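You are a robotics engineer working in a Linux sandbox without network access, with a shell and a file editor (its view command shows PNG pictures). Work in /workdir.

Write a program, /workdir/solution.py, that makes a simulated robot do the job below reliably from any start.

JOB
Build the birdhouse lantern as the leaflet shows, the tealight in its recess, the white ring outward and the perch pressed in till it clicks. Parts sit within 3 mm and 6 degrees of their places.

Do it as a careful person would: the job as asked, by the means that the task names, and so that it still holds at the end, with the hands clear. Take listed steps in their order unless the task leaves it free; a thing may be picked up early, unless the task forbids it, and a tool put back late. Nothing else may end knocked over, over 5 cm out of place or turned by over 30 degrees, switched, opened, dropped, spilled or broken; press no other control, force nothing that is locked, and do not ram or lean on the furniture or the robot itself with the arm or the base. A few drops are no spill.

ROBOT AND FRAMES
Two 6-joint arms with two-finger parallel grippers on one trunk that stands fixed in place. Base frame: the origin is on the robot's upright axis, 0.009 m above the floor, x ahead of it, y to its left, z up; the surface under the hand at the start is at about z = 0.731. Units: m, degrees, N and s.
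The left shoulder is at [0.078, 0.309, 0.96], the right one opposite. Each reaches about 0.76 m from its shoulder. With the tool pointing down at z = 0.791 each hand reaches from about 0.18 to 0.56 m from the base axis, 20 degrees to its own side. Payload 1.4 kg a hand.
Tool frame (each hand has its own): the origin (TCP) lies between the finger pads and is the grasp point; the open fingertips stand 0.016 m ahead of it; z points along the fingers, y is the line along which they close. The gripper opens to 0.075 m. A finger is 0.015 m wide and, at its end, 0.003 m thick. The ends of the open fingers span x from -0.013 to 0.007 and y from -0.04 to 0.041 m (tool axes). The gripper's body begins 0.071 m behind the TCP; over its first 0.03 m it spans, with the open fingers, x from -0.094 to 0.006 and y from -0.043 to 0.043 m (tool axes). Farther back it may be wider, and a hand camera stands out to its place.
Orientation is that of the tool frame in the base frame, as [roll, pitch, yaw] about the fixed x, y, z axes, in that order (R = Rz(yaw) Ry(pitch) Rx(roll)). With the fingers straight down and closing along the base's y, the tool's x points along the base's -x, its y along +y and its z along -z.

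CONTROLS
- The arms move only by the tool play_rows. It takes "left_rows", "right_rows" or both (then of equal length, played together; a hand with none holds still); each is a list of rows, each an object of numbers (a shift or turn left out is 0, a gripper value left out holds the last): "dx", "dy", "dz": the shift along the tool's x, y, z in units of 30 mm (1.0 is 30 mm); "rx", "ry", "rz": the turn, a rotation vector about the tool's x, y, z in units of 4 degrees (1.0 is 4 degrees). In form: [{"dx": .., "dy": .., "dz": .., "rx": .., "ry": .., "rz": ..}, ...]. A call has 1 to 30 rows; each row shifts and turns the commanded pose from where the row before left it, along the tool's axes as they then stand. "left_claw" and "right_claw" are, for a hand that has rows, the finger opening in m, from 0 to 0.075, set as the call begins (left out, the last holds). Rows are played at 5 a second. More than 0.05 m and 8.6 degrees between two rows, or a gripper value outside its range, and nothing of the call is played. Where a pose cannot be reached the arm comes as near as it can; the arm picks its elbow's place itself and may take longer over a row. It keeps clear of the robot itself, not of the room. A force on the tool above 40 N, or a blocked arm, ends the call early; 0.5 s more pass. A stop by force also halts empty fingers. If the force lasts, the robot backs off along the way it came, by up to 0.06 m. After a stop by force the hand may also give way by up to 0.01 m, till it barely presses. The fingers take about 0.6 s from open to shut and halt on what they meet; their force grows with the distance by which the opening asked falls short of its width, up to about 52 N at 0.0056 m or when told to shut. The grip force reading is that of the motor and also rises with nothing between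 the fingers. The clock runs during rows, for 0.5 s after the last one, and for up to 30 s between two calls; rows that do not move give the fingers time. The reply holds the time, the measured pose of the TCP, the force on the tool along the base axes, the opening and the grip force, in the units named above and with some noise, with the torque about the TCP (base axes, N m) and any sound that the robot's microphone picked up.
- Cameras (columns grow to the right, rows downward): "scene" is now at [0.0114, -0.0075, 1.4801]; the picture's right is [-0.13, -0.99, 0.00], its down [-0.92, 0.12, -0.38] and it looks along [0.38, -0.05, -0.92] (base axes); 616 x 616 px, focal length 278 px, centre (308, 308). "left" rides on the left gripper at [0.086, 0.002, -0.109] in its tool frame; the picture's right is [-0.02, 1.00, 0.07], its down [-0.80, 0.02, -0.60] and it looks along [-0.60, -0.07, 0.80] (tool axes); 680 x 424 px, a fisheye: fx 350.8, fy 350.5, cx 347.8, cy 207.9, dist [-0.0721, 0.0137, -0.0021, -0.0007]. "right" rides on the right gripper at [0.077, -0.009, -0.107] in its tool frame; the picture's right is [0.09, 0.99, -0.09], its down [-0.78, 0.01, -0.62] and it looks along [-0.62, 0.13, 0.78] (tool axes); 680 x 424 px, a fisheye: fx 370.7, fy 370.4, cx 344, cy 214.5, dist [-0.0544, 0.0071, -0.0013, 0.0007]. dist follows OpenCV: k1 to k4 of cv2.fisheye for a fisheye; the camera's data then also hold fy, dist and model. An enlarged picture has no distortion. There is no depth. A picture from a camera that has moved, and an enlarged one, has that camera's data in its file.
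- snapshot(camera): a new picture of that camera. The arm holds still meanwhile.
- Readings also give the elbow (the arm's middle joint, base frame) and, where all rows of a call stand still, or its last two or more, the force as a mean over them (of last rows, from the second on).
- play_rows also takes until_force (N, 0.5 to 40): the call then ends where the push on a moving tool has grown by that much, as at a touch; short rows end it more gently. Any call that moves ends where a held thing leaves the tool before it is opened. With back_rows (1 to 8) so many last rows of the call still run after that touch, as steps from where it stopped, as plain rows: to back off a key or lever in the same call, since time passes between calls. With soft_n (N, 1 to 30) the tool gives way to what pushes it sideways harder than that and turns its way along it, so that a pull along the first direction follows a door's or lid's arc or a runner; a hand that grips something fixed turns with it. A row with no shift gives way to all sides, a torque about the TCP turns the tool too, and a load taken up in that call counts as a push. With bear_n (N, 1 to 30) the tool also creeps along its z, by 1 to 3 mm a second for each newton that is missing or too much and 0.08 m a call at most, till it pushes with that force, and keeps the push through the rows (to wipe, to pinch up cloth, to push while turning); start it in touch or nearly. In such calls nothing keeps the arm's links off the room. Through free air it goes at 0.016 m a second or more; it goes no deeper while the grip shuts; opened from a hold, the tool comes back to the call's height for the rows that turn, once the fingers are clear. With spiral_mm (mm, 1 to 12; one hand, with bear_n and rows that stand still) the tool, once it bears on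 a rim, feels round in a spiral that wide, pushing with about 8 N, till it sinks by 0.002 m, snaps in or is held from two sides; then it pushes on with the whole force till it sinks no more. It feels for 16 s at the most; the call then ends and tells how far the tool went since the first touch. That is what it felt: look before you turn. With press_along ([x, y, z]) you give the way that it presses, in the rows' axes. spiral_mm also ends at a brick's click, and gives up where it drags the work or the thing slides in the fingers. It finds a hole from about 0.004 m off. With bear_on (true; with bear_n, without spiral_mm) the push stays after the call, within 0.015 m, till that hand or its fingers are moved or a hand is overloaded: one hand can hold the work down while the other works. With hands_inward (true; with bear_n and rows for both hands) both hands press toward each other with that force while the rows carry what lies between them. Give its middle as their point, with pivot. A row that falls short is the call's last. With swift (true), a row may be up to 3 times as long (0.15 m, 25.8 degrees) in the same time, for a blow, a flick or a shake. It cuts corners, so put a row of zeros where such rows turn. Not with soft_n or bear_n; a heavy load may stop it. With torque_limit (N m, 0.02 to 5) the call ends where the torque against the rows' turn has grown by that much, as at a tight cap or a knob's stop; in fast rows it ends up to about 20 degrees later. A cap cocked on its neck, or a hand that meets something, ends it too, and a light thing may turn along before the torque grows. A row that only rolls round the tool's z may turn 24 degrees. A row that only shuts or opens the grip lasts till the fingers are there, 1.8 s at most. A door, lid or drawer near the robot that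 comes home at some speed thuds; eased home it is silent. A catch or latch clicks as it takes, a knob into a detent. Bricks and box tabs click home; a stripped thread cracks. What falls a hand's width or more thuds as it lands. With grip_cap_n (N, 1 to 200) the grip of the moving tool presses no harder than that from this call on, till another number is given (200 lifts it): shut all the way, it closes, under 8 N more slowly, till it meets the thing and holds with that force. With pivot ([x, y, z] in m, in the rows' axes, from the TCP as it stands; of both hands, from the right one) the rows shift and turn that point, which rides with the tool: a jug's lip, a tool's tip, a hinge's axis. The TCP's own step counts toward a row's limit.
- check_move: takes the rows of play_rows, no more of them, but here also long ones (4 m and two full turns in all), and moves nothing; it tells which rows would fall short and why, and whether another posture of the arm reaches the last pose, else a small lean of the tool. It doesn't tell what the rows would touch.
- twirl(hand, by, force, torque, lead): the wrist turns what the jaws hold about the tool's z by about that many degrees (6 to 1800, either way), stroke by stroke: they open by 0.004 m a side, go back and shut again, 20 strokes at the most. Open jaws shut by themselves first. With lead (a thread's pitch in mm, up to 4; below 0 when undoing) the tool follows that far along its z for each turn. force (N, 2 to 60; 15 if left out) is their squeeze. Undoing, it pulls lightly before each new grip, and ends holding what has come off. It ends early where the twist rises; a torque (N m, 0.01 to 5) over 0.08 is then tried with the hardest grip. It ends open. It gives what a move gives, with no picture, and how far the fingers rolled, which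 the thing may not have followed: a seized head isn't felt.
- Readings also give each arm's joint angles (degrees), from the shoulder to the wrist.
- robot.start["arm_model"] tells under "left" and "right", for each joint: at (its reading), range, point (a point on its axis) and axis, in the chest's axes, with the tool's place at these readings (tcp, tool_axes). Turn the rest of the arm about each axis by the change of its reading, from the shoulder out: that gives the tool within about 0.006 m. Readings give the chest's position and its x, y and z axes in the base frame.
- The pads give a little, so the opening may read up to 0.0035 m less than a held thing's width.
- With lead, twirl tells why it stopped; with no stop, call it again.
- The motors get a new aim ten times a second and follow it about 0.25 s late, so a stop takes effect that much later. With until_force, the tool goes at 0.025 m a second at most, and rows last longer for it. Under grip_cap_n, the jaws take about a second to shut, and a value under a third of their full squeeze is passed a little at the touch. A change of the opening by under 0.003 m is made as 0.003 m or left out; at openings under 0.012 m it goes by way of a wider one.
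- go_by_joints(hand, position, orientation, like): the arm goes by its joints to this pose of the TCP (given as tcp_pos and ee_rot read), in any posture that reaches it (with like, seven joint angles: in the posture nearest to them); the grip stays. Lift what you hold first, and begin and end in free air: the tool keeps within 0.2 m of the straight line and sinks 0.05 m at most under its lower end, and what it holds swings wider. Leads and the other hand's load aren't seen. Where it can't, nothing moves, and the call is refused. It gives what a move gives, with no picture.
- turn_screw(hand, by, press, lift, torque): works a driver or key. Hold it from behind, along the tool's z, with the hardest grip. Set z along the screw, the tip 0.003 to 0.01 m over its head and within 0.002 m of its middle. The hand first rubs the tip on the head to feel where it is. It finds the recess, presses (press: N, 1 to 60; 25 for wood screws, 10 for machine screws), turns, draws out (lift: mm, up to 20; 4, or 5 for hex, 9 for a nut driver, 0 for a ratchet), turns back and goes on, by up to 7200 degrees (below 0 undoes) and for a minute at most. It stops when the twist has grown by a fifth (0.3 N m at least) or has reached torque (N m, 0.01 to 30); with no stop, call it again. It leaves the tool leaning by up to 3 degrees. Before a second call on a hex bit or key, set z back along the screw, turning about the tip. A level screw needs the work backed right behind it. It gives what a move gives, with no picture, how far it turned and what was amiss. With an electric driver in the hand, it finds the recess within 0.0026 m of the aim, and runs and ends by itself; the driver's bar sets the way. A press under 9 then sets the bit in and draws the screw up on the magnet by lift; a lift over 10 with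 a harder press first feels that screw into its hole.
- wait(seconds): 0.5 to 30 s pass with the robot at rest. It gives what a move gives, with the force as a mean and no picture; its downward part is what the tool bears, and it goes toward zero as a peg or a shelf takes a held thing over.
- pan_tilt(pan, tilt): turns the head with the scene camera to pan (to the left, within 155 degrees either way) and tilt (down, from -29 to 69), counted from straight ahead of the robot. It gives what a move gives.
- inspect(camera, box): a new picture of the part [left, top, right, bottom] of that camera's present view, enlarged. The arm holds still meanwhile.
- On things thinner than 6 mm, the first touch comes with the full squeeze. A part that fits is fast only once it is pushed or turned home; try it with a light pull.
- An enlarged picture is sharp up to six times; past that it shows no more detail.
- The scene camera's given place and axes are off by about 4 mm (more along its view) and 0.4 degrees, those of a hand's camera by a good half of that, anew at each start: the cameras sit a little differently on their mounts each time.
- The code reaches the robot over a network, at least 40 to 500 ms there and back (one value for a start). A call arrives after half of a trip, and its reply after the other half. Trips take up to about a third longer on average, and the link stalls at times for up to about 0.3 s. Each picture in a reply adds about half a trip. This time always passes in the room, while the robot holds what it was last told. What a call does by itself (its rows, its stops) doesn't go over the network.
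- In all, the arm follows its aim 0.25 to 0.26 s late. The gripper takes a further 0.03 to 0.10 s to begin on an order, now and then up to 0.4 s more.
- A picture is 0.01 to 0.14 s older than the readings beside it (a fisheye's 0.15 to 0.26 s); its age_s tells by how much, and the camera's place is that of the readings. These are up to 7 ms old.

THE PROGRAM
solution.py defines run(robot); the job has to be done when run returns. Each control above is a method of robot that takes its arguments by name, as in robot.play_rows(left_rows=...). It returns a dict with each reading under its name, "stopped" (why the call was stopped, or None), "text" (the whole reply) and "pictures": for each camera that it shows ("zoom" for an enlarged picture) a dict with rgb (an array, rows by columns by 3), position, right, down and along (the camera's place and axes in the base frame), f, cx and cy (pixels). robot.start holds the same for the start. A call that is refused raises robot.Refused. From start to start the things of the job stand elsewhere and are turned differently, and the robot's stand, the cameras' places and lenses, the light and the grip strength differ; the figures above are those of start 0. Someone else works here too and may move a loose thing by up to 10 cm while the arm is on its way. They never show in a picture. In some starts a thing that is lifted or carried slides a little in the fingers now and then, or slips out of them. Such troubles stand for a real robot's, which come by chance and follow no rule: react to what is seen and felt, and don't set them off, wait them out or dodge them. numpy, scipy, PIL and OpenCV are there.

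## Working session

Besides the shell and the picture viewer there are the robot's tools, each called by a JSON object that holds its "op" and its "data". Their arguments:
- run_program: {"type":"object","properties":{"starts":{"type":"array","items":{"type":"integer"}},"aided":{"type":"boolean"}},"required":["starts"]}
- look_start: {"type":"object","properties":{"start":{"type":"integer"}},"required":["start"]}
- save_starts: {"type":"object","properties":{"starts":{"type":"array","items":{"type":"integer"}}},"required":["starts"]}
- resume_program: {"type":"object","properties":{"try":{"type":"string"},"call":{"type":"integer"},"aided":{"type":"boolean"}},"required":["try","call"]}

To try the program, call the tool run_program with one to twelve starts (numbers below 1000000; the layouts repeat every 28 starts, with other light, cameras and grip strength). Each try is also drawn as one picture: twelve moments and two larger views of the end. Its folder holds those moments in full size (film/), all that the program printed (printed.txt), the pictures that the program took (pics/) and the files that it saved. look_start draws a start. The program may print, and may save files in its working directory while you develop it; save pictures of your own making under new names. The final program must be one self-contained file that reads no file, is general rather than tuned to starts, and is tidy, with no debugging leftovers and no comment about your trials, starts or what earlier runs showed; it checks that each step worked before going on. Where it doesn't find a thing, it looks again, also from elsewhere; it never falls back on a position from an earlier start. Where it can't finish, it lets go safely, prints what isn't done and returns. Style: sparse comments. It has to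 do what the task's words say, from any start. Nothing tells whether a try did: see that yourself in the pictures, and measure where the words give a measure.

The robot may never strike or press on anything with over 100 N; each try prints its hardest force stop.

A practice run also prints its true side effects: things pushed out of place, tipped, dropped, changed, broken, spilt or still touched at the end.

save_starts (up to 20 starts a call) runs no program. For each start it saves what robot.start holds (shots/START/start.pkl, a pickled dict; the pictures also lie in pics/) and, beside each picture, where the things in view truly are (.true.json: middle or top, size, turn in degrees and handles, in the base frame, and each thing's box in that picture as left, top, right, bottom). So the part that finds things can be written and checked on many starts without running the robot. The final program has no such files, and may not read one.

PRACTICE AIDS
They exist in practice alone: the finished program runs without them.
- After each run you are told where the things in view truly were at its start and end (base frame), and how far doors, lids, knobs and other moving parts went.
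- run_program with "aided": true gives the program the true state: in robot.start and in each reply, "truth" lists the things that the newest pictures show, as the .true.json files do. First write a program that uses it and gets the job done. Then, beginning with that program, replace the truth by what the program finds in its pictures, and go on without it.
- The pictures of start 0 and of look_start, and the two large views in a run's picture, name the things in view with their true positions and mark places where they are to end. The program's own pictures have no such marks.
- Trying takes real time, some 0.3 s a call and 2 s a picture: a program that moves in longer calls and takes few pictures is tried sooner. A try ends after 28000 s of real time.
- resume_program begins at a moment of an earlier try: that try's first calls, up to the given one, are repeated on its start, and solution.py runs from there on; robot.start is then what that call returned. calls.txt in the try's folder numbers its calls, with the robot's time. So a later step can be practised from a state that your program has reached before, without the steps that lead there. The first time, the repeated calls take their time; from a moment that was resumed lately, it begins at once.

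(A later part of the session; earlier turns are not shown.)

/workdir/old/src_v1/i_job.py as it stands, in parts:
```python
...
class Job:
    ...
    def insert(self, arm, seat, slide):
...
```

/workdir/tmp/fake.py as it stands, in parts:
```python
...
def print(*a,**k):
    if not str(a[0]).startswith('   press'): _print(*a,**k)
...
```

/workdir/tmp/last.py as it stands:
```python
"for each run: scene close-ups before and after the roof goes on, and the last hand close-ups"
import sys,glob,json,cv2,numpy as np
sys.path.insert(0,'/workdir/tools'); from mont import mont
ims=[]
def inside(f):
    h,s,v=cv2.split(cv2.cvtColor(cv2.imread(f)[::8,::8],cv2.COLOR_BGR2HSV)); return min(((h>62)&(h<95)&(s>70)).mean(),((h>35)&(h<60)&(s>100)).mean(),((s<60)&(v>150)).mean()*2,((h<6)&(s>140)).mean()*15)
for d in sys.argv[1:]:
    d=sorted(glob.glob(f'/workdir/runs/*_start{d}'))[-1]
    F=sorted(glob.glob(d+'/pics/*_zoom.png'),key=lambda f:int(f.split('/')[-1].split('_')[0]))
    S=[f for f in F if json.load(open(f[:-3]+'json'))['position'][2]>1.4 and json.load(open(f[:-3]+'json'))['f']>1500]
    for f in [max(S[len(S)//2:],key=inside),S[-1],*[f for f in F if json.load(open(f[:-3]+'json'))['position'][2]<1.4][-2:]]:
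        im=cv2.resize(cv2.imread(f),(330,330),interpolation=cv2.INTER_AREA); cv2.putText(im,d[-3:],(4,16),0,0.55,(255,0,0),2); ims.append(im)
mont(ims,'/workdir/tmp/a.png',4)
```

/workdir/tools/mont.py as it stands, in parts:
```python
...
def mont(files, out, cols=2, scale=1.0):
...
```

```bash
cd /workdir && md5sum solution.py && cat > tmp/ends.txt <<'EOF'
607:flo 273 38 742 -177;post 319 82 783 6;post 226 -6 783 -175;post 324 0 783 -89;ent 274 -3 811 3;low 223 36 789 94;low 322 41 789 93;gab 270 79 811 -177;roof 272 38 856 3;bird 267 38 906 3;tea 272 38 763 -51;per 275 -21 789 3
612:flo 458 -69 756 -44;post 465 -132 797 -135;post 395 -64 797 138;ent 430 -98 824 -44;low 424 -34 802 46;low 494 -102 802 46;gab 487 -40 824 136;roof 459 -68 869 136;bird 455 -65 917 -45;tea 458 -68 777 114;per 418 -111 802 -44
613:flo 531 -99 744 -128;post 600 -84 790 -40;post 528 -28 790 55;post 534 -170 790 -125;post 462 -114 790 140;ent 495 -71 819 -128;low 497 -142 796 141;gab 566 -126 819 -128;roof 531 -99 870 52;bird 534 -95 924 -128;tea 530 -99 767 59;per 479 -59 795 -128
614:flo 344 -90 755 66;post 286 -118 796 154;post 326 -28 796 69;ent 381 -107 824 66;low 365 -44 802 -24;low 324 -135 802 -24;gab 306 -73 824 -114;roof 344 -90 869 -114;bird 342 -94 919 65;per 398 -114 802 66
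615:flo 338 -34 758 163;post 401 -7 801 -16;ent 326 -76 830 -17;low 289 -18 807 73;low 388 -49 807 73;gab 350 7 830 163;roof 338 -35 878 164;bird 333 -34 930 -16;per 321 -94 807 -17
616:flo 346 -111 740 148;ent 370 -74 814 148;low 391 -139 791 58;low 301 -83 791 58;gab 322 -148 814 148;roof 346 -111 863 -32;bird 351 -114 917 148;tea 345 -111 762 -137;per 380 -57 791 -32
EOF
python3 tmp/check.py; python3 tmp/last.py 613 614 615 616; grep -n '"perch"' -A3 src/c_kit.py | cut -c1-170
```

```text
a09c232dce10f65f88f3a768194209f4  solution.py
607 scale 0.982 worst 1.9 mm (bird), 3 deg (post); listed: 11 of 12
612 scale 0.964 worst 1.8 mm (low), 2 deg (post); listed: 10 of 12
613 scale 1.078 worst 1.3 mm (gab), 3 deg (post); listed: 11 of 12
614 scale 0.982 worst 1.6 mm (low), 3 deg (post); listed: 9 of 12
615 scale 1.030 worst 1.5 mm (bird), 1 deg (post); listed: 8 of 12
616 scale 1.060 worst 1.4 mm (tea), 180 deg (per); listed: 8 of 12
60:    "perch": Shape([rod(5.45, 12, 0, 6.3), rod(3.6, 12, 6.3, 7.3), rod(16.3, 6, -3.5, -0.55, "red"), rod(15.2, 6, -4.1, 0, "red"),
61-                    rod(8.2, 12, -24, -4.1), rod(16.15, 6, -39.6, -24.6, "red"), rod(14.9, 6, -40.2, -24, "red")]),
62-    "roof": Shape([board(SLOPES, "red", 61.8), Prism(oblong(16, 125.8), 53.8, 74.2, "white")],
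63-                  [Prism(ring(7, sides=12), 62, 74.2)]),Traceback (most recent call last):
  File "/workdir/tmp/last.py", line 11, in <module>
    for f in [max(S[len(S)//2:],key=inside),S[-1],*[f for f in F if json.load(open(f[:-3]+'json'))['position'][2]<1.4][-2:]]:
              ~~~^^^^^^^^^^^^^^^^^^^^^^^^^^
ValueError: max() iterable argument is empty
```

View /workdir/tmp/a.png

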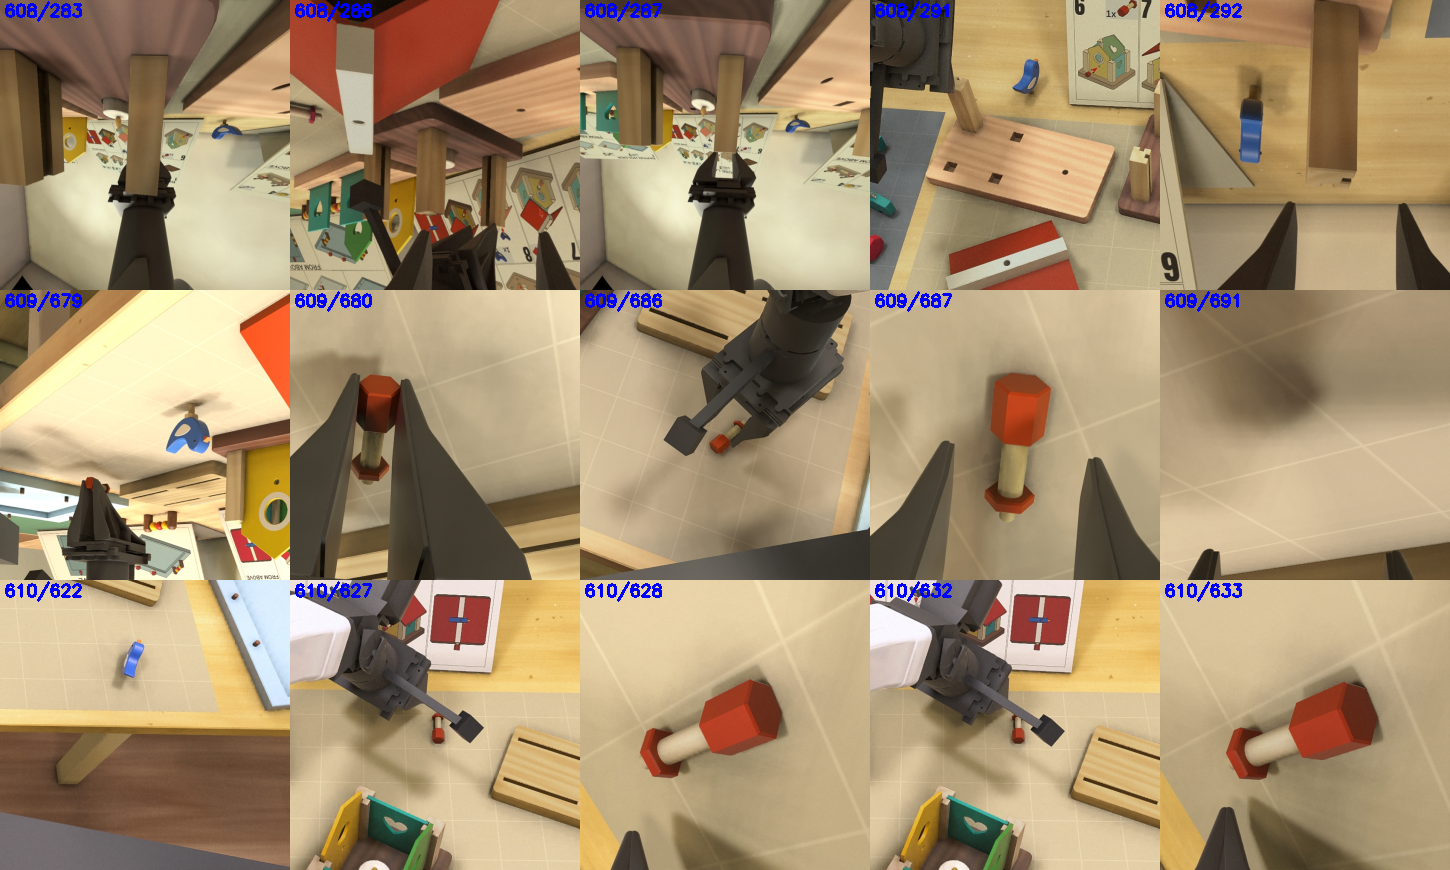

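```bash
cd /workdir && for d in runs/078_*; do echo $d $(ls $d) $(ls $d/pics 2>/dev/null | wc -l) $(ls $d/film 2>/dev/null | wc -l); done; ls runs/078_start616/pics | tail -6; uptime
```

```text
runs/078_start607 calls.txt film film.png pics printed.txt solution.py 472 12
runs/078_start612 calls.txt film film.png pics printed.txt solution.py 648 12
runs/078_start613 calls.txt film film.png pics printed.txt solution.py 552 12
runs/078_start614 calls.txt film film.png pics printed.txt solution.py 744 12
runs/078_start615 calls.txt film film.png pics printed.txt solution.py 476 12
runs/078_start616 calls.txt film film.png pics printed.txt solution.py 650 12
870_zoom.json
870_zoom.png
871_zoom.json
871_zoom.png
872_zoom.json
872_zoom.png
 06:43:33 up 11:31,  0 users,  load average: 0.04, 0.24, 0.60
```

```bash
cd /workdir && rm -f tmp/a.png; for n in 613 614 615 616; do cut -c1-60 runs/078_start$n/pics/004_scene.json; echo; grep -ho '"f": [0-9.]*' runs/078_start$n/pics/004_scene.json; done; sed -i "s/\['f'\]>1500/['f']>1000/" tmp/last.py; sed -i "s/S\[-1\],\*/S[-7],*/" tmp/last.py; python3 tmp/last.py 613 614 615 616; ls -la tmp/a.png
```

```text
{"position": [0.02, -0.0093, 1.4879], "right": [-0.1397, -0.

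"f": 311.4
{"position": [0.012, 0.0054, 1.4805], "right": [0.0931, -0.9

"f": 248.1
{"position": [0.0097, 0.0087, 1.479], "right": [0.1543, -0.9

"f": 248.7
{"position": [0.0141, -0.0165, 1.4838], "right": [-0.2643, -

"f": 255.2
-rw-r--r-- 1 agent agent 2476834 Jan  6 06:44 tmp/a.png
```

View /workdir/tmp/a.png

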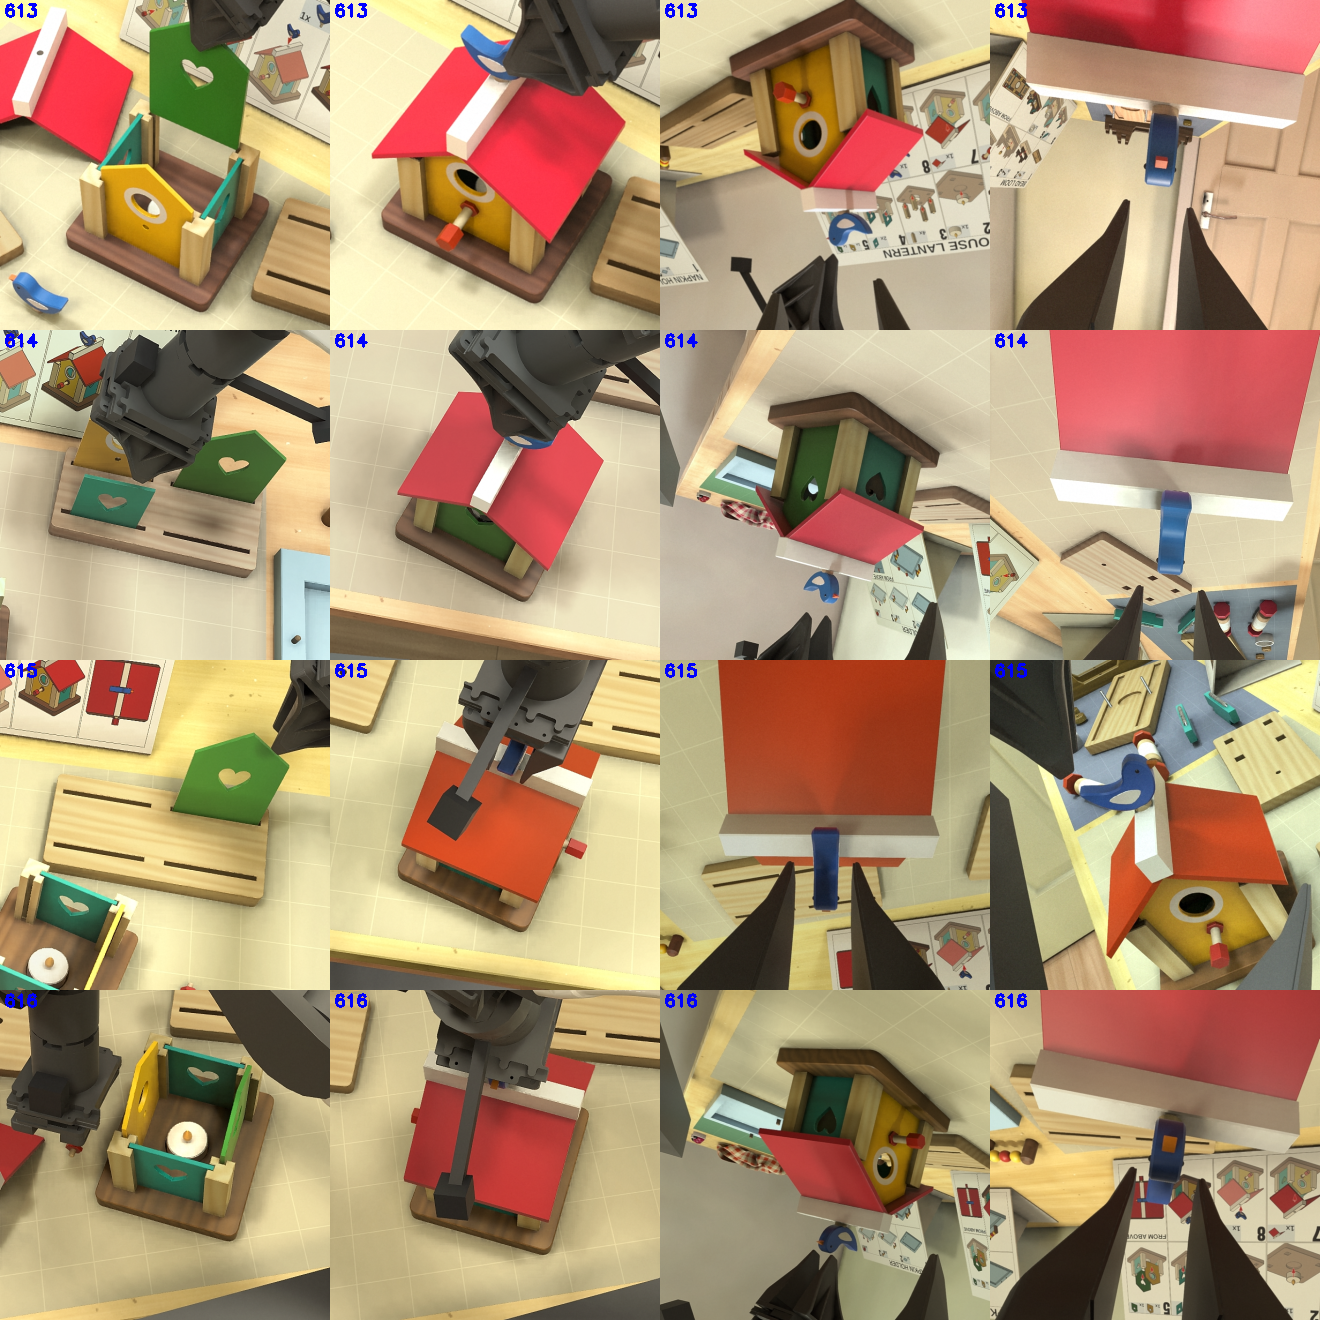

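```bash
cd /workdir && md5sum solution.py && wc -l solution.py && ls runs | tail -8 && cat tmp/check.py | head -60
```

```text
a09c232dce10f65f88f3a768194209f4  solution.py
2836 solution.py
077_start610
077_start611
078_start607
078_start612
078_start613
078_start614
078_start615
078_start616
"true end poses (mm, deg) relative to the floor; worst miss per part"
import numpy as np,sys
def check(name,text):
    P=[(w[0],np.array(w[1:4],float),float(w[4])) for w in (t.split() for t in text.split(';'))]
    _,o,a=P[0]; c,s=np.cos(np.radians(a)),np.sin(np.radians(a)); R=np.array([[c,s,0],[-s,c,0],[0,0,1]])
    L=[(k,R@(p-o),y-a) for k,p,y in P[1:]]; d={k:(p,y) for k,p,y in L}
    sc=d['bird'][0][2]/167.0; f=np.sign(d['ent'][0][1]); w=lambda v,m:(v+m/2)%m-m/2; out=[]
    for k,p,y in L:
        sx,sy=np.where(p[:2]<0,-1,1)
        n,ya={'post':((50*sx,42*sy,42.3),w(y-{(1,1):0,(-1,1):90,(-1,-1):180,(1,-1):270}[sx,sy],360)),'low':((50*sx,0,48.3),w(y-90,180)),'ent':((0,41.4*f,70.3),w(y-90-90*f,360)),
              'gab':((0,-42*f,70.3),w(y,180)),'roof':((0,0,116.6),w(y,180)),'bird':((4.2*f,0,167),w(y-90-90*f,360)),'tea':((0,0,21.7),0),'per':((0,60.3*f,48),w(y-90-90*f,360))}[k]
        out.append((np.linalg.norm(p-np.array(n)*sc),abs(ya),k))
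    print(name,'scale %.3f worst %.1f mm (%s), %.0f deg (%s); listed:'%(sc,max(out)[0],max(out)[2],max(o[1] for o in out),max(out,key=lambda o:o[1])[2]),len(out),'of 12')
for l in open('/workdir/tmp/ends.txt'):
    if l.strip(): check(*l.split(':'))
```

{"op": "run_program", "data": {"starts": [617,618,619,620,621,622]}}

```text
start 617: the program ran to its end; ended at 1012 s after 610 calls; force stops 0; side effects: none; picture: runs/079_start617/film.png
truly, at the start (base frame, m): birdhouse floor middle [0.312, 0.074, 0.741], turned -172.0 degrees; corner post middle [0.413, 0.413, 0.786], turned -91.0 degrees; corner post middle [0.484, 0.412, 0.786], turned 179.0 degrees; corner post middle [0.413, 0.349, 0.786], turned 89.0 degrees; corner post middle [0.483, 0.348, 0.786], turned 179.0 degrees; entrance wall middle [0.566, 0.025, 0.804], turned -96.0 degrees; low wall middle [0.499, 0.032, 0.781], turned -97.0 degrees; low wall middle [0.484, -0.087, 0.781], turned 84.0 degrees; gable wall middle [0.552, -0.094, 0.804], turned -96.0 degrees; roof middle [0.258, 0.255, 0.773], turned 101.0 degrees; wooden bird middle [0.357, 0.3, 0.759], turned -86.0 degrees; battery tealight middle [0.503, 0.152, 0.752], turned -139.0 degrees; perch middle [0.33, -0.057, 0.74], turned -73.0 degrees; warp roller middle [0.183, 0.434, 0.748], turned -6.0 degrees; napkin holder middle [0.412, -0.383, 0.747], turned -79.0 degrees; warp roller middle [0.273, 0.441, 0.748], turned -18.0 degrees
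truly, at the end (base frame, m): birdhouse floor middle [0.312, 0.077, 0.741], turned -171.0 degrees; corner post middle [0.252, 0.113, 0.786], turned 96.0 degrees; corner post middle [0.358, 0.129, 0.786], turned 10.0 degrees; entrance wall middle [0.32, 0.031, 0.816], turned 9.0 degrees; low wall middle [0.365, 0.084, 0.793], turned -81.0 degrees; low wall middle [0.259, 0.068, 0.793], turned 99.0 degrees; gable wall middle [0.306, 0.121, 0.816], turned -171.0 degrees; roof middle [0.313, 0.076, 0.866], turned 9.0 degrees; wooden bird middle [0.308, 0.076, 0.919], turned 10.0 degrees; battery tealight middle [0.311, 0.077, 0.764], turned 2.0 degrees; perch middle [0.323, 0.012, 0.792], turned 9.0 degrees; warp roller middle [0.183, 0.434, 0.748], turned -6.0 degrees; warp roller middle [0.273, 0.441, 0.748], turned -18.0 degrees; bead cup middle [0.208, 0.696, 0.744], turned -130.0 degrees; spring comb middle [0.332, 0.538, 0.75], turned 51.0 degrees; thumb nut middle [0.191, 0.792, 0.74], turned -34.0 degrees
The lantern is built.

start 618: the program ran to its end; ended at 1115 s after 812 calls; force stops 0; side effects: none; picture: runs/079_start618/film.png
truly, at the start (base frame, m): birdhouse floor middle [0.429, -0.042, 0.753], turned -112.0 degrees; corner post middle [0.565, 0.214, 0.794], turned 94.0 degrees; corner post middle [0.628, 0.218, 0.794], turned 102.0 degrees; corner post middle [0.569, 0.157, 0.794], turned -168.0 degrees; corner post middle [0.632, 0.161, 0.794], turned -176.0 degrees; entrance wall middle [0.642, -0.292, 0.81], turned -82.0 degrees; low wall middle [0.567, -0.194, 0.789], turned 99.0 degrees; low wall middle [0.582, -0.301, 0.789], turned 98.0 degrees; gable wall middle [0.626, -0.186, 0.81], turned -82.0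 degrees; roof middle [0.394, 0.18, 0.782], turned 152.0 degrees; wooden bird middle [0.37, -0.216, 0.769], turned -129.0 degrees; battery tealight middle [0.488, 0.254, 0.764], turned -120.0 degrees; perch middle [0.474, -0.198, 0.752], turned -102.0 degrees; warp roller middle [0.315, 0.341, 0.762], turned -1.0 degrees; bead cup middle [0.3, 0.562, 0.758], turned -39.0 degrees; warp roller middle [0.415, 0.346, 0.762], turned 4.0 degrees
truly, at the end (base frame, m): birdhouse floor middle [0.431, -0.043, 0.753], turned -110.0 degrees; corner post middle [0.409, 0.016, 0.794], turned 72.0 degrees; corner post middle [0.453, -0.102, 0.794], turned -107.0 degrees; corner post middle [0.377, -0.075, 0.794], turned 158.0 degrees; entrance wall middle [0.393, -0.029, 0.821], turned -110.0 degrees; low wall middle [0.415, -0.089, 0.8], turned -19.0 degrees; low wall middle [0.448, 0.002, 0.8], turned -19.0 degrees; gable wall middle [0.469, -0.057, 0.821], turned -110.0 degrees; roof middle [0.432, -0.043, 0.865], turned -110.0 degrees; wooden bird middle [0.433, -0.038, 0.913], turned -110.0 degrees; battery tealight middle [0.431, -0.044, 0.774], turned 35.0 degrees; perch middle [0.377, -0.023, 0.799], turned -112.0 degrees; bead cup middle [0.3, 0.562, 0.758], turned -39.0 degrees; thumb nut middle [0.355, 0.614, 0.753], turned -98.0 degrees; warp roller middle [0.315, 0.341, 0.762], turned -1.0 degrees; thumb nut middle [0.332, 0.768, 0.753], turned -142.0 degrees
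Setback: the roof slipped out of the fingers
The lantern is built.

start 619: the program ran to its end; ended at 1051 s after 803 calls; force stops 0; side effects: none; picture: runs/079_start619/film.png
truly, at the start (base frame, m): birdhouse floor middle [0.436, -0.111, 0.745], turned 92.0 degrees; corner post middle [0.445, -0.245, 0.787], turned 91.0 degrees; corner post middle [0.512, -0.244, 0.787], turned 2.0 degrees; corner post middle [0.446, -0.306, 0.787], turned 91.0 degrees; corner post middle [0.512, -0.305, 0.787], turned 4.0 degrees; entrance wall middle [0.566, 0.154, 0.804], turned -109.0 degrees; low wall middle [0.505, 0.175, 0.782], turned 71.0 degrees; low wall middle [0.469, 0.068, 0.782], turned 71.0 degrees; gable wall middle [0.53, 0.047, 0.804], turned -109.0 degrees; roof middle [0.31, 0.148, 0.774], turned 168.0 degrees; wooden bird middle [0.334, -0.305, 0.761], turned -85.0 degrees; battery tealight middle [0.542, -0.172, 0.755], turned -80.0 degrees; perch middle [0.281, -0.186, 0.743], turned -95.0 degrees; post rack middle [0.479, -0.326, 0.745], turned -89.0 degrees; wall rack middle [0.519, 0.11, 0.746], turned -109.0 degrees; warp roller middle [0.383, 0.307, 0.751], turned -9.0 degrees
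truly, at the end (base frame, m): birdhouse floor middle [0.471, -0.09, 0.745], turned 73.0 degrees; corner post middle [0.445, -0.029, 0.787], turned 75.0 degrees; corner post middle [0.415, -0.125, 0.787], turned 161.0 degrees; corner post middle [0.496, -0.15, 0.787], turned -104.0 degrees; corner post middle [0.526, -0.054, 0.787], turned -20.0 degrees; entrance wall middle [0.43, -0.078, 0.815], turned -107.0 degrees; low wall middle [0.486, -0.041, 0.793], turned -17.0 degrees; low wall middle [0.456, -0.138, 0.793], turned -17.0 degrees; gable wall middle [0.511, -0.102, 0.815], turned -107.0 degrees; roof middle [0.471, -0.09, 0.862], turned -107.0 degrees; wooden bird middle [0.473, -0.085, 0.913], turned -108.0 degrees; battery tealight middle [0.47, -0.09, 0.766], turned 91.0 degrees; perch middle [0.413, -0.072, 0.793], turned -107.0 degrees; napkin holder middle [0.277, -0.591, 0.75], turned -88.0 degrees; warp roller middle [0.304, 0.335, 0.751], turned -34.0 degrees; bead cup middle [0.365, 0.52, 0.747], turned -51.0 degrees
The lantern is built.

start 620: the program ran to its end; ended at 687 s after 574 calls; force stops 0; side effects: none; picture: runs/079_start620/film.png
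truly, at the start (base frame, m): birdhouse floor middle [0.352, -0.044, 0.748], turned -166.0 degrees; corner post middle [0.455, 0.263, 0.787], turned 85.0 degrees; corner post middle [0.517, 0.258, 0.787], turned -87.0 degrees; corner post middle [0.451, 0.207, 0.787], turned 1.0 degrees; corner post middle [0.513, 0.202, 0.787], turned 172.0 degrees; entrance wall middle [0.553, -0.152, 0.803], turned -77.0 degrees; low wall middle [0.494, -0.165, 0.783], turned 103.0 degrees; low wall middle [0.517, -0.268, 0.783], turned 103.0 degrees; gable wall middle [0.576, -0.255, 0.803], turned -77.0 degrees; roof middle [0.299, 0.188, 0.776], turned -109.0 degrees; wooden bird middle [0.503, -0.007, 0.763], turned -128.0 degrees; battery tealight middle [0.284, -0.22, 0.758], turned 136.0 degrees; perch middle [0.429, -0.234, 0.747], turned -69.0 degrees; warp roller middle [0.28, 0.373, 0.756], turned 14.0 degrees; warp roller middle [0.191, 0.381, 0.756], turned 25.0 degrees; spring comb middle [0.369, 0.376, 0.757], turned -11.0 degrees
truly, at the end (base frame, m): birdhouse floor middle [0.353, -0.041, 0.748], turned -167.0 degrees; corner post middle [0.39, 0.008, 0.787], turned 16.0 degrees; corner post middle [0.408, -0.069, 0.787], turned -78.0 degrees; corner post middle [0.316, -0.091, 0.787], turned -164.0 degrees; entrance wall middle [0.363, -0.079, 0.814], turned 13.0 degrees; low wall middle [0.307, -0.052, 0.793], turned -76.0 degrees; low wall middle [0.399, -0.03, 0.793], turned -77.0 degrees; gable wall middle [0.344, -0.003, 0.813], turned 14.0 degrees; roof middle [0.353, -0.041, 0.857], turned -166.0 degrees; wooden bird middle [0.349, -0.042, 0.905], turned 14.0 degrees; battery tealight middle [0.354, -0.041, 0.768], turned 156.0 degrees; perch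 middle [0.367, -0.096, 0.793], turned 13.0 degrees; bead cup middle [0.144, 0.518, 0.751], turned -29.0 degrees; thumb nut middle [0.147, 0.642, 0.748], turned -130.0 degrees; warp roller middle [0.191, 0.381, 0.756], turned 25.0 degrees; thumb nut middle [0.171, 0.741, 0.748], turned -81.0 degrees
The lantern is built.

start 621: the program ran to its end; ended at 851 s after 668 calls; force stops 0; side effects: none; picture: runs/079_start621/film.png
truly, at the start (base frame, m): birdhouse floor middle [0.367, -0.013, 0.754], turned 86.0 degrees; corner post middle [0.547, 0.338, 0.797], turned -96.0 degrees; corner post middle [0.615, 0.338, 0.797], turned -85.0 degrees; corner post middle [0.547, 0.277, 0.797], turned 90.0 degrees; corner post middle [0.615, 0.277, 0.797], turned -180.0 degrees; entrance wall middle [0.59, -0.032, 0.814], turned -86.0 degrees; low wall middle [0.524, -0.037, 0.792], turned 94.0 degrees; low wall middle [0.532, -0.151, 0.792], turned 94.0 degrees; gable wall middle [0.597, -0.147, 0.814], turned -86.0 degrees; roof middle [0.395, 0.235, 0.784], turned 116.0 degrees; wooden bird middle [0.475, -0.254, 0.77], turned 73.0 degrees; battery tealight middle [0.497, 0.066, 0.764], turned 15.0 degrees; perch middle [0.42, -0.177, 0.753], turned -74.0 degrees; warp roller middle [0.3, 0.48, 0.761], turned 0.0 degrees; warp roller middle [0.388, 0.407, 0.761], turned -27.0 degrees; bead cup middle [0.274, 0.628, 0.756], turned -36.0 degrees
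truly, at the end (base frame, m): birdhouse floor middle [0.364, -0.014, 0.754], turned 84.0 degrees; corner post middle [0.315, -0.06, 0.797], turned 171.0 degrees; corner post middle [0.401, -0.07, 0.797], turned -95.0 degrees; corner post middle [0.327, 0.042, 0.797], turned 86.0 degrees; entrance wall middle [0.407, -0.019, 0.825], turned 83.0 degrees; low wall middle [0.37, 0.038, 0.803], turned -7.0 degrees; low wall middle [0.358, -0.066, 0.803], turned -6.0 degrees; gable wall middle [0.322, -0.009, 0.825], turned -97.0 degrees; roof middle [0.364, -0.014, 0.873], turned 83.0 degrees; wooden bird middle [0.364, -0.018, 0.925], turned 82.0 degrees; battery tealight middle [0.364, -0.014, 0.776], turned 139.0 degrees; perch middle [0.426, -0.021, 0.802], turned 81.0 degrees; warp roller middle [0.3, 0.48, 0.761], turned 0.0 degrees; bead cup middle [0.274, 0.628, 0.756], turned -36.0 degrees; warp roller middle [0.388, 0.407, 0.761], turned -27.0 degrees; thumb nut middle [0.301, 0.783, 0.753], turned -59.0 degrees
The lantern is built.

start 622: the program ran to its end; ended at 854 s after 717 calls; force stops 0; side effects: none; picture: runs/079_start622/film.png
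truly, at the start (base frame, m): birdhouse floor middle [0.472, -0.078, 0.754], turned 40.0 degrees; corner post middle [0.675, 0.106, 0.795], turned 56.0 degrees; corner post middle [0.728, 0.069, 0.795], turned -41.0 degrees; corner post middle [0.642, 0.057, 0.795], turned -26.0 degrees; corner post middle [0.695, 0.021, 0.795], turned 146.0 degrees; entrance wall middle [0.453, -0.283, 0.811], turned -124.0 degrees; low wall middle [0.401, -0.249, 0.79], turned 56.0 degrees; low wall middle [0.341, -0.34, 0.79], turned 56.0 degrees; gable wall middle [0.393, -0.374, 0.811], turned -124.0 degrees; roof middle [0.527, 0.122, 0.783], turned -108.0 degrees; wooden bird middle [0.372, 0.029, 0.769], turned -3.0 degrees; battery tealight middle [0.342, -0.129, 0.764], turned 137.0 degrees; perch middle [0.298, -0.08, 0.753], turned -129.0 degrees; wall rack middle [0.399, -0.313, 0.755], turned -124.0 degrees; leaflet middle [0.601, -0.375, 0.886], turned -129.0 degrees; napkin holder middle [0.059, -0.422, 0.76], turned -133.0 degrees
truly, at the end (base frame, m): birdhouse floor middle [0.479, -0.084, 0.754], turned 40.0 degrees; corner post middle [0.49, -0.021, 0.795], turned 41.0 degrees; corner post middle [0.543, -0.084, 0.795], turned -53.0 degrees; corner post middle [0.467, -0.146, 0.795], turned -138.0 degrees; corner post middle [0.415, -0.083, 0.795], turned 129.0 degrees; entrance wall middle [0.452, -0.052, 0.822], turned -140.0 degrees; low wall middle [0.441, -0.115, 0.801], turned -51.0 degrees; low wall middle [0.516, -0.052, 0.801], turned 130.0 degrees; gable wall middle [0.505, -0.115, 0.822], turned -140.0 degrees; roof middle [0.478, -0.083, 0.867], turned -140.0 degrees; wooden bird middle [0.482, -0.081, 0.916], turned -141.0 degrees; battery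 tealight middle [0.478, -0.083, 0.775], turned -177.0 degrees; perch middle [0.44, -0.038, 0.8], turned -140.0 degrees; napkin holder middle [0.059, -0.422, 0.76], turned -133.0 degrees; bead handle middle [0.227, -0.549, 0.764], turned -55.0 degrees; bead handle middle [0.192, -0.641, 0.764], turned -66.0 degrees
The lantern is built.
```

```bash
cd /workdir && cat > tmp/ends.txt <<'E'
617:flo 312 77 741 -171;post 252 113 786 96;post 358 129 786 10;ent 320 31 816 9;low 365 84 793 -81;low 259 68 793 99;gab 306 121 816 -171;roof 313 76 866 9;bird 308 76 919 10;tea 311 77 764 2;per 323 12 792 9
618:flo 431 -43 753 -110;post 409 16 794 72;post 453 -102 794 -107;post 377 -75 794 158;ent 393 -29 821 -110;low 415 -89 800 -19;low 448 2 800 -19;gab 469 -57 821 -110;roof 432 -43 865 -110;bird 433 -38 913 -110;tea 431 -44 774 35;per 377 -23 799 -112
619:flo 471 -90 745 73;post 445 -29 787 75;post 415 -125 787 161;post 496 -150 787 -104;post 526 -54 787 -20;ent 430 -78 815 -107;low 486 -41 793 -17;low 456 -138 793 -17;gab 511 -102 815 -107;roof 471 -90 862 -107;bird 473 -85 913 -108;tea 470 -90 766 91;per 413 -72 793 -107
620:flo 353 -41 748 -167;post 390 8 787 16;post 408 -69 787 -78;post 316 -91 787 -164;ent 363 -79 814 13;low 307 -52 793 -76;low 399 -30 793 -77;gab 344 -3 813 14;roof 353 -41 857 -166;bird 349 -42 905 14;tea 354 -41 768 156;per 367 -96 793 13
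621:flo 364 -14 754 84;post 315 -60 797 171;post 401 -70 797 -95;post 327 42 797 86;ent 407 -19 825 83;low 370 38 803 -7;low 358 -66 803 -6;gab 322 -9 825 -97;roof 364 -14 873 83;bird 364 -18 925 82;tea 364 -14 776 139;per 426 -21 802 81
622:flo 479 -84 754 40;post 490 -21 795 41;post 543 -84 795 -53;post 467 -146 795 -138;post 415 -83 795 129;ent 452 -52 822 -140;low 441 -115 801 -51;low 516 -52 801 130;gab 505 -115 822 -140;roof 478 -83 867 -140;bird 482 -81 916 -141;tea 478 -83 775 -177;per 440 -38 800 -140
E
python3 tmp/check.py; cat tmp/last.py; for s in 617 618 619 620 621 622; do echo == $s; cat runs/079_start$s/printed.txt; grep -i -c click runs/079_start$s/calls.txt; grep -i -c thud runs/079_start$s/calls.txt; done; head -5 runs/079_start618/calls.txt | cut -c1-300; ls runs/079_start618
```

```text
617 scale 1.066 worst 2.7 mm (ent), 3 deg (post); listed: 10 of 12
618 scale 0.958 worst 1.4 mm (bird), 3 deg (post); listed: 11 of 12
619 scale 1.006 worst 1.4 mm (ent), 3 deg (post); listed: 12 of 12
620 scale 0.940 worst 1.3 mm (per), 3 deg (post); listed: 11 of 12
621 scale 1.024 worst 1.4 mm (ent), 3 deg (post); listed: 11 of 12
622 scale 0.970 worst 1.9 mm (per), 3 deg (post); listed: 12 of 12
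"for each run: scene close-ups before and after the roof goes on, and the last hand close-ups"
import sys,glob,json,cv2,numpy as np
sys.path.insert(0,'/workdir/tools'); from mont import mont
ims=[]
def inside(f):
    h,s,v=cv2.split(cv2.cvtColor(cv2.imread(f)[::8,::8],cv2.COLOR_BGR2HSV)); return min(((h>62)&(h<95)&(s>70)).mean(),((h>35)&(h<60)&(s>100)).mean(),((s<60)&(v>150)).mean()*2,((h<6)&(s>140)).mean()*15)
for d in sys.argv[1:]:
    d=sorted(glob.glob(f'/workdir/runs/*_start{d}'))[-1]
    F=sorted(glob.glob(d+'/pics/*_zoom.png'),key=lambda f:int(f.split('/')[-1].split('_')[0]))
    S=[f for f in F if json.load(open(f[:-3]+'json'))['position'][2]>1.4 and json.load(open(f[:-3]+'json'))['f']>1000]
    for f in [max(S[len(S)//2:],key=inside),S[-7],*[f for f in F if json.load(open(f[:-3]+'json'))['position'][2]<1.4][-2:]]:
        im=cv2.resize(cv2.imread(f),(330,330),interpolation=cv2.INTER_AREA); cv2.putText(im,d[-3:],(4,16),0,0.55,(255,0,0),2); ims.append(im)
mont(ims,'/workdir/tmp/a.png',4)
== 617
The lantern is built.
0
0
== 618
Setback: the roof slipped out of the fingers
The lantern is built.
0
0
== 619
The lantern is built.
0
0
== 620
The lantern is built.
0
0
== 621
The lantern is built.
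0
0
== 622
The lantern is built.
0
0
1 3.3 s play_rows
2 6.9 s play_rows
3 7.2 s snapshot
4 7.5 s inspect
5 7.9 s inspect
calls.txt
film
film.png
pics
printed.txt
solution.py
```

View /workdir/runs/079_start618/film.png

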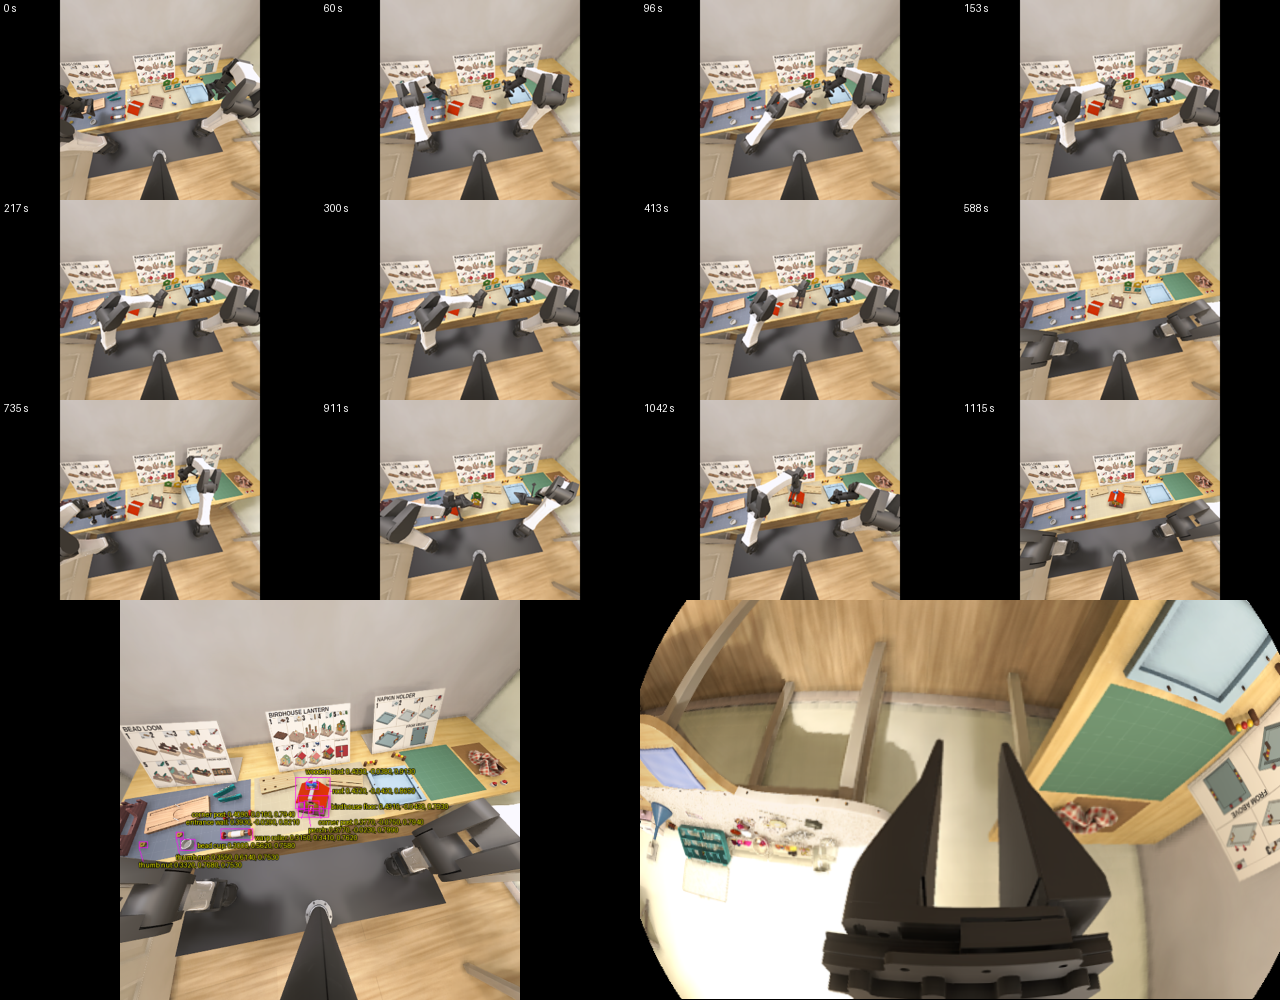

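View /workdir/runs/079_start619/film.png

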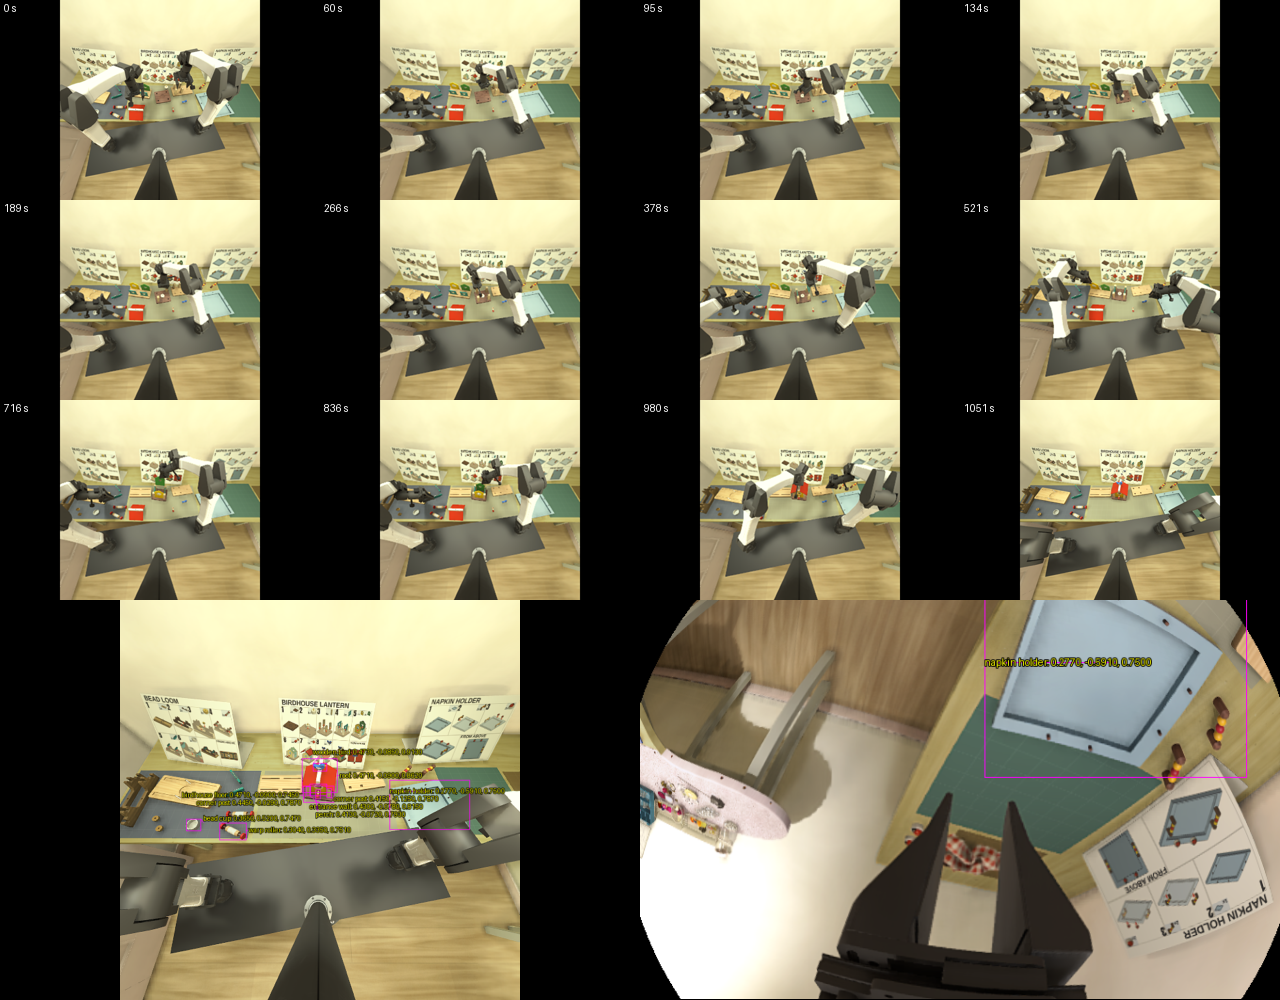

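```bash
cd /workdir && python3 tmp/last.py 617 618 619 && cp tmp/a.png tmp/a1.png && python3 tmp/last.py 620 621 622 && cp tmp/a.png tmp/a2.png && python3 - <<'E'
import sys,glob,json,cv2,numpy as np
sys.path.insert(0,'/workdir/tools'); from mont import mont
d='/workdir/runs/078_start614'
F=sorted(glob.glob(d+'/pics/*.png'),key=lambda f:int(f.split('/')[-1].split('_')[0]))
print(len(F))
F=F[len(F)*45//100:]
ims=[]
for f in [F[i] for i in np.linspace(0,len(F)-1,30).astype(int)]:
    im=cv2.resize(cv2.imread(f),(250,250),interpolation=cv2.INTER_AREA); cv2.putText(im,f.split('/')[-1][:-4],(4,16),0,0.5,(255,0,0),2); ims.append(im)
mont(ims,'/workdir/tmp/a3.png',6)
E
```

```text
372
```

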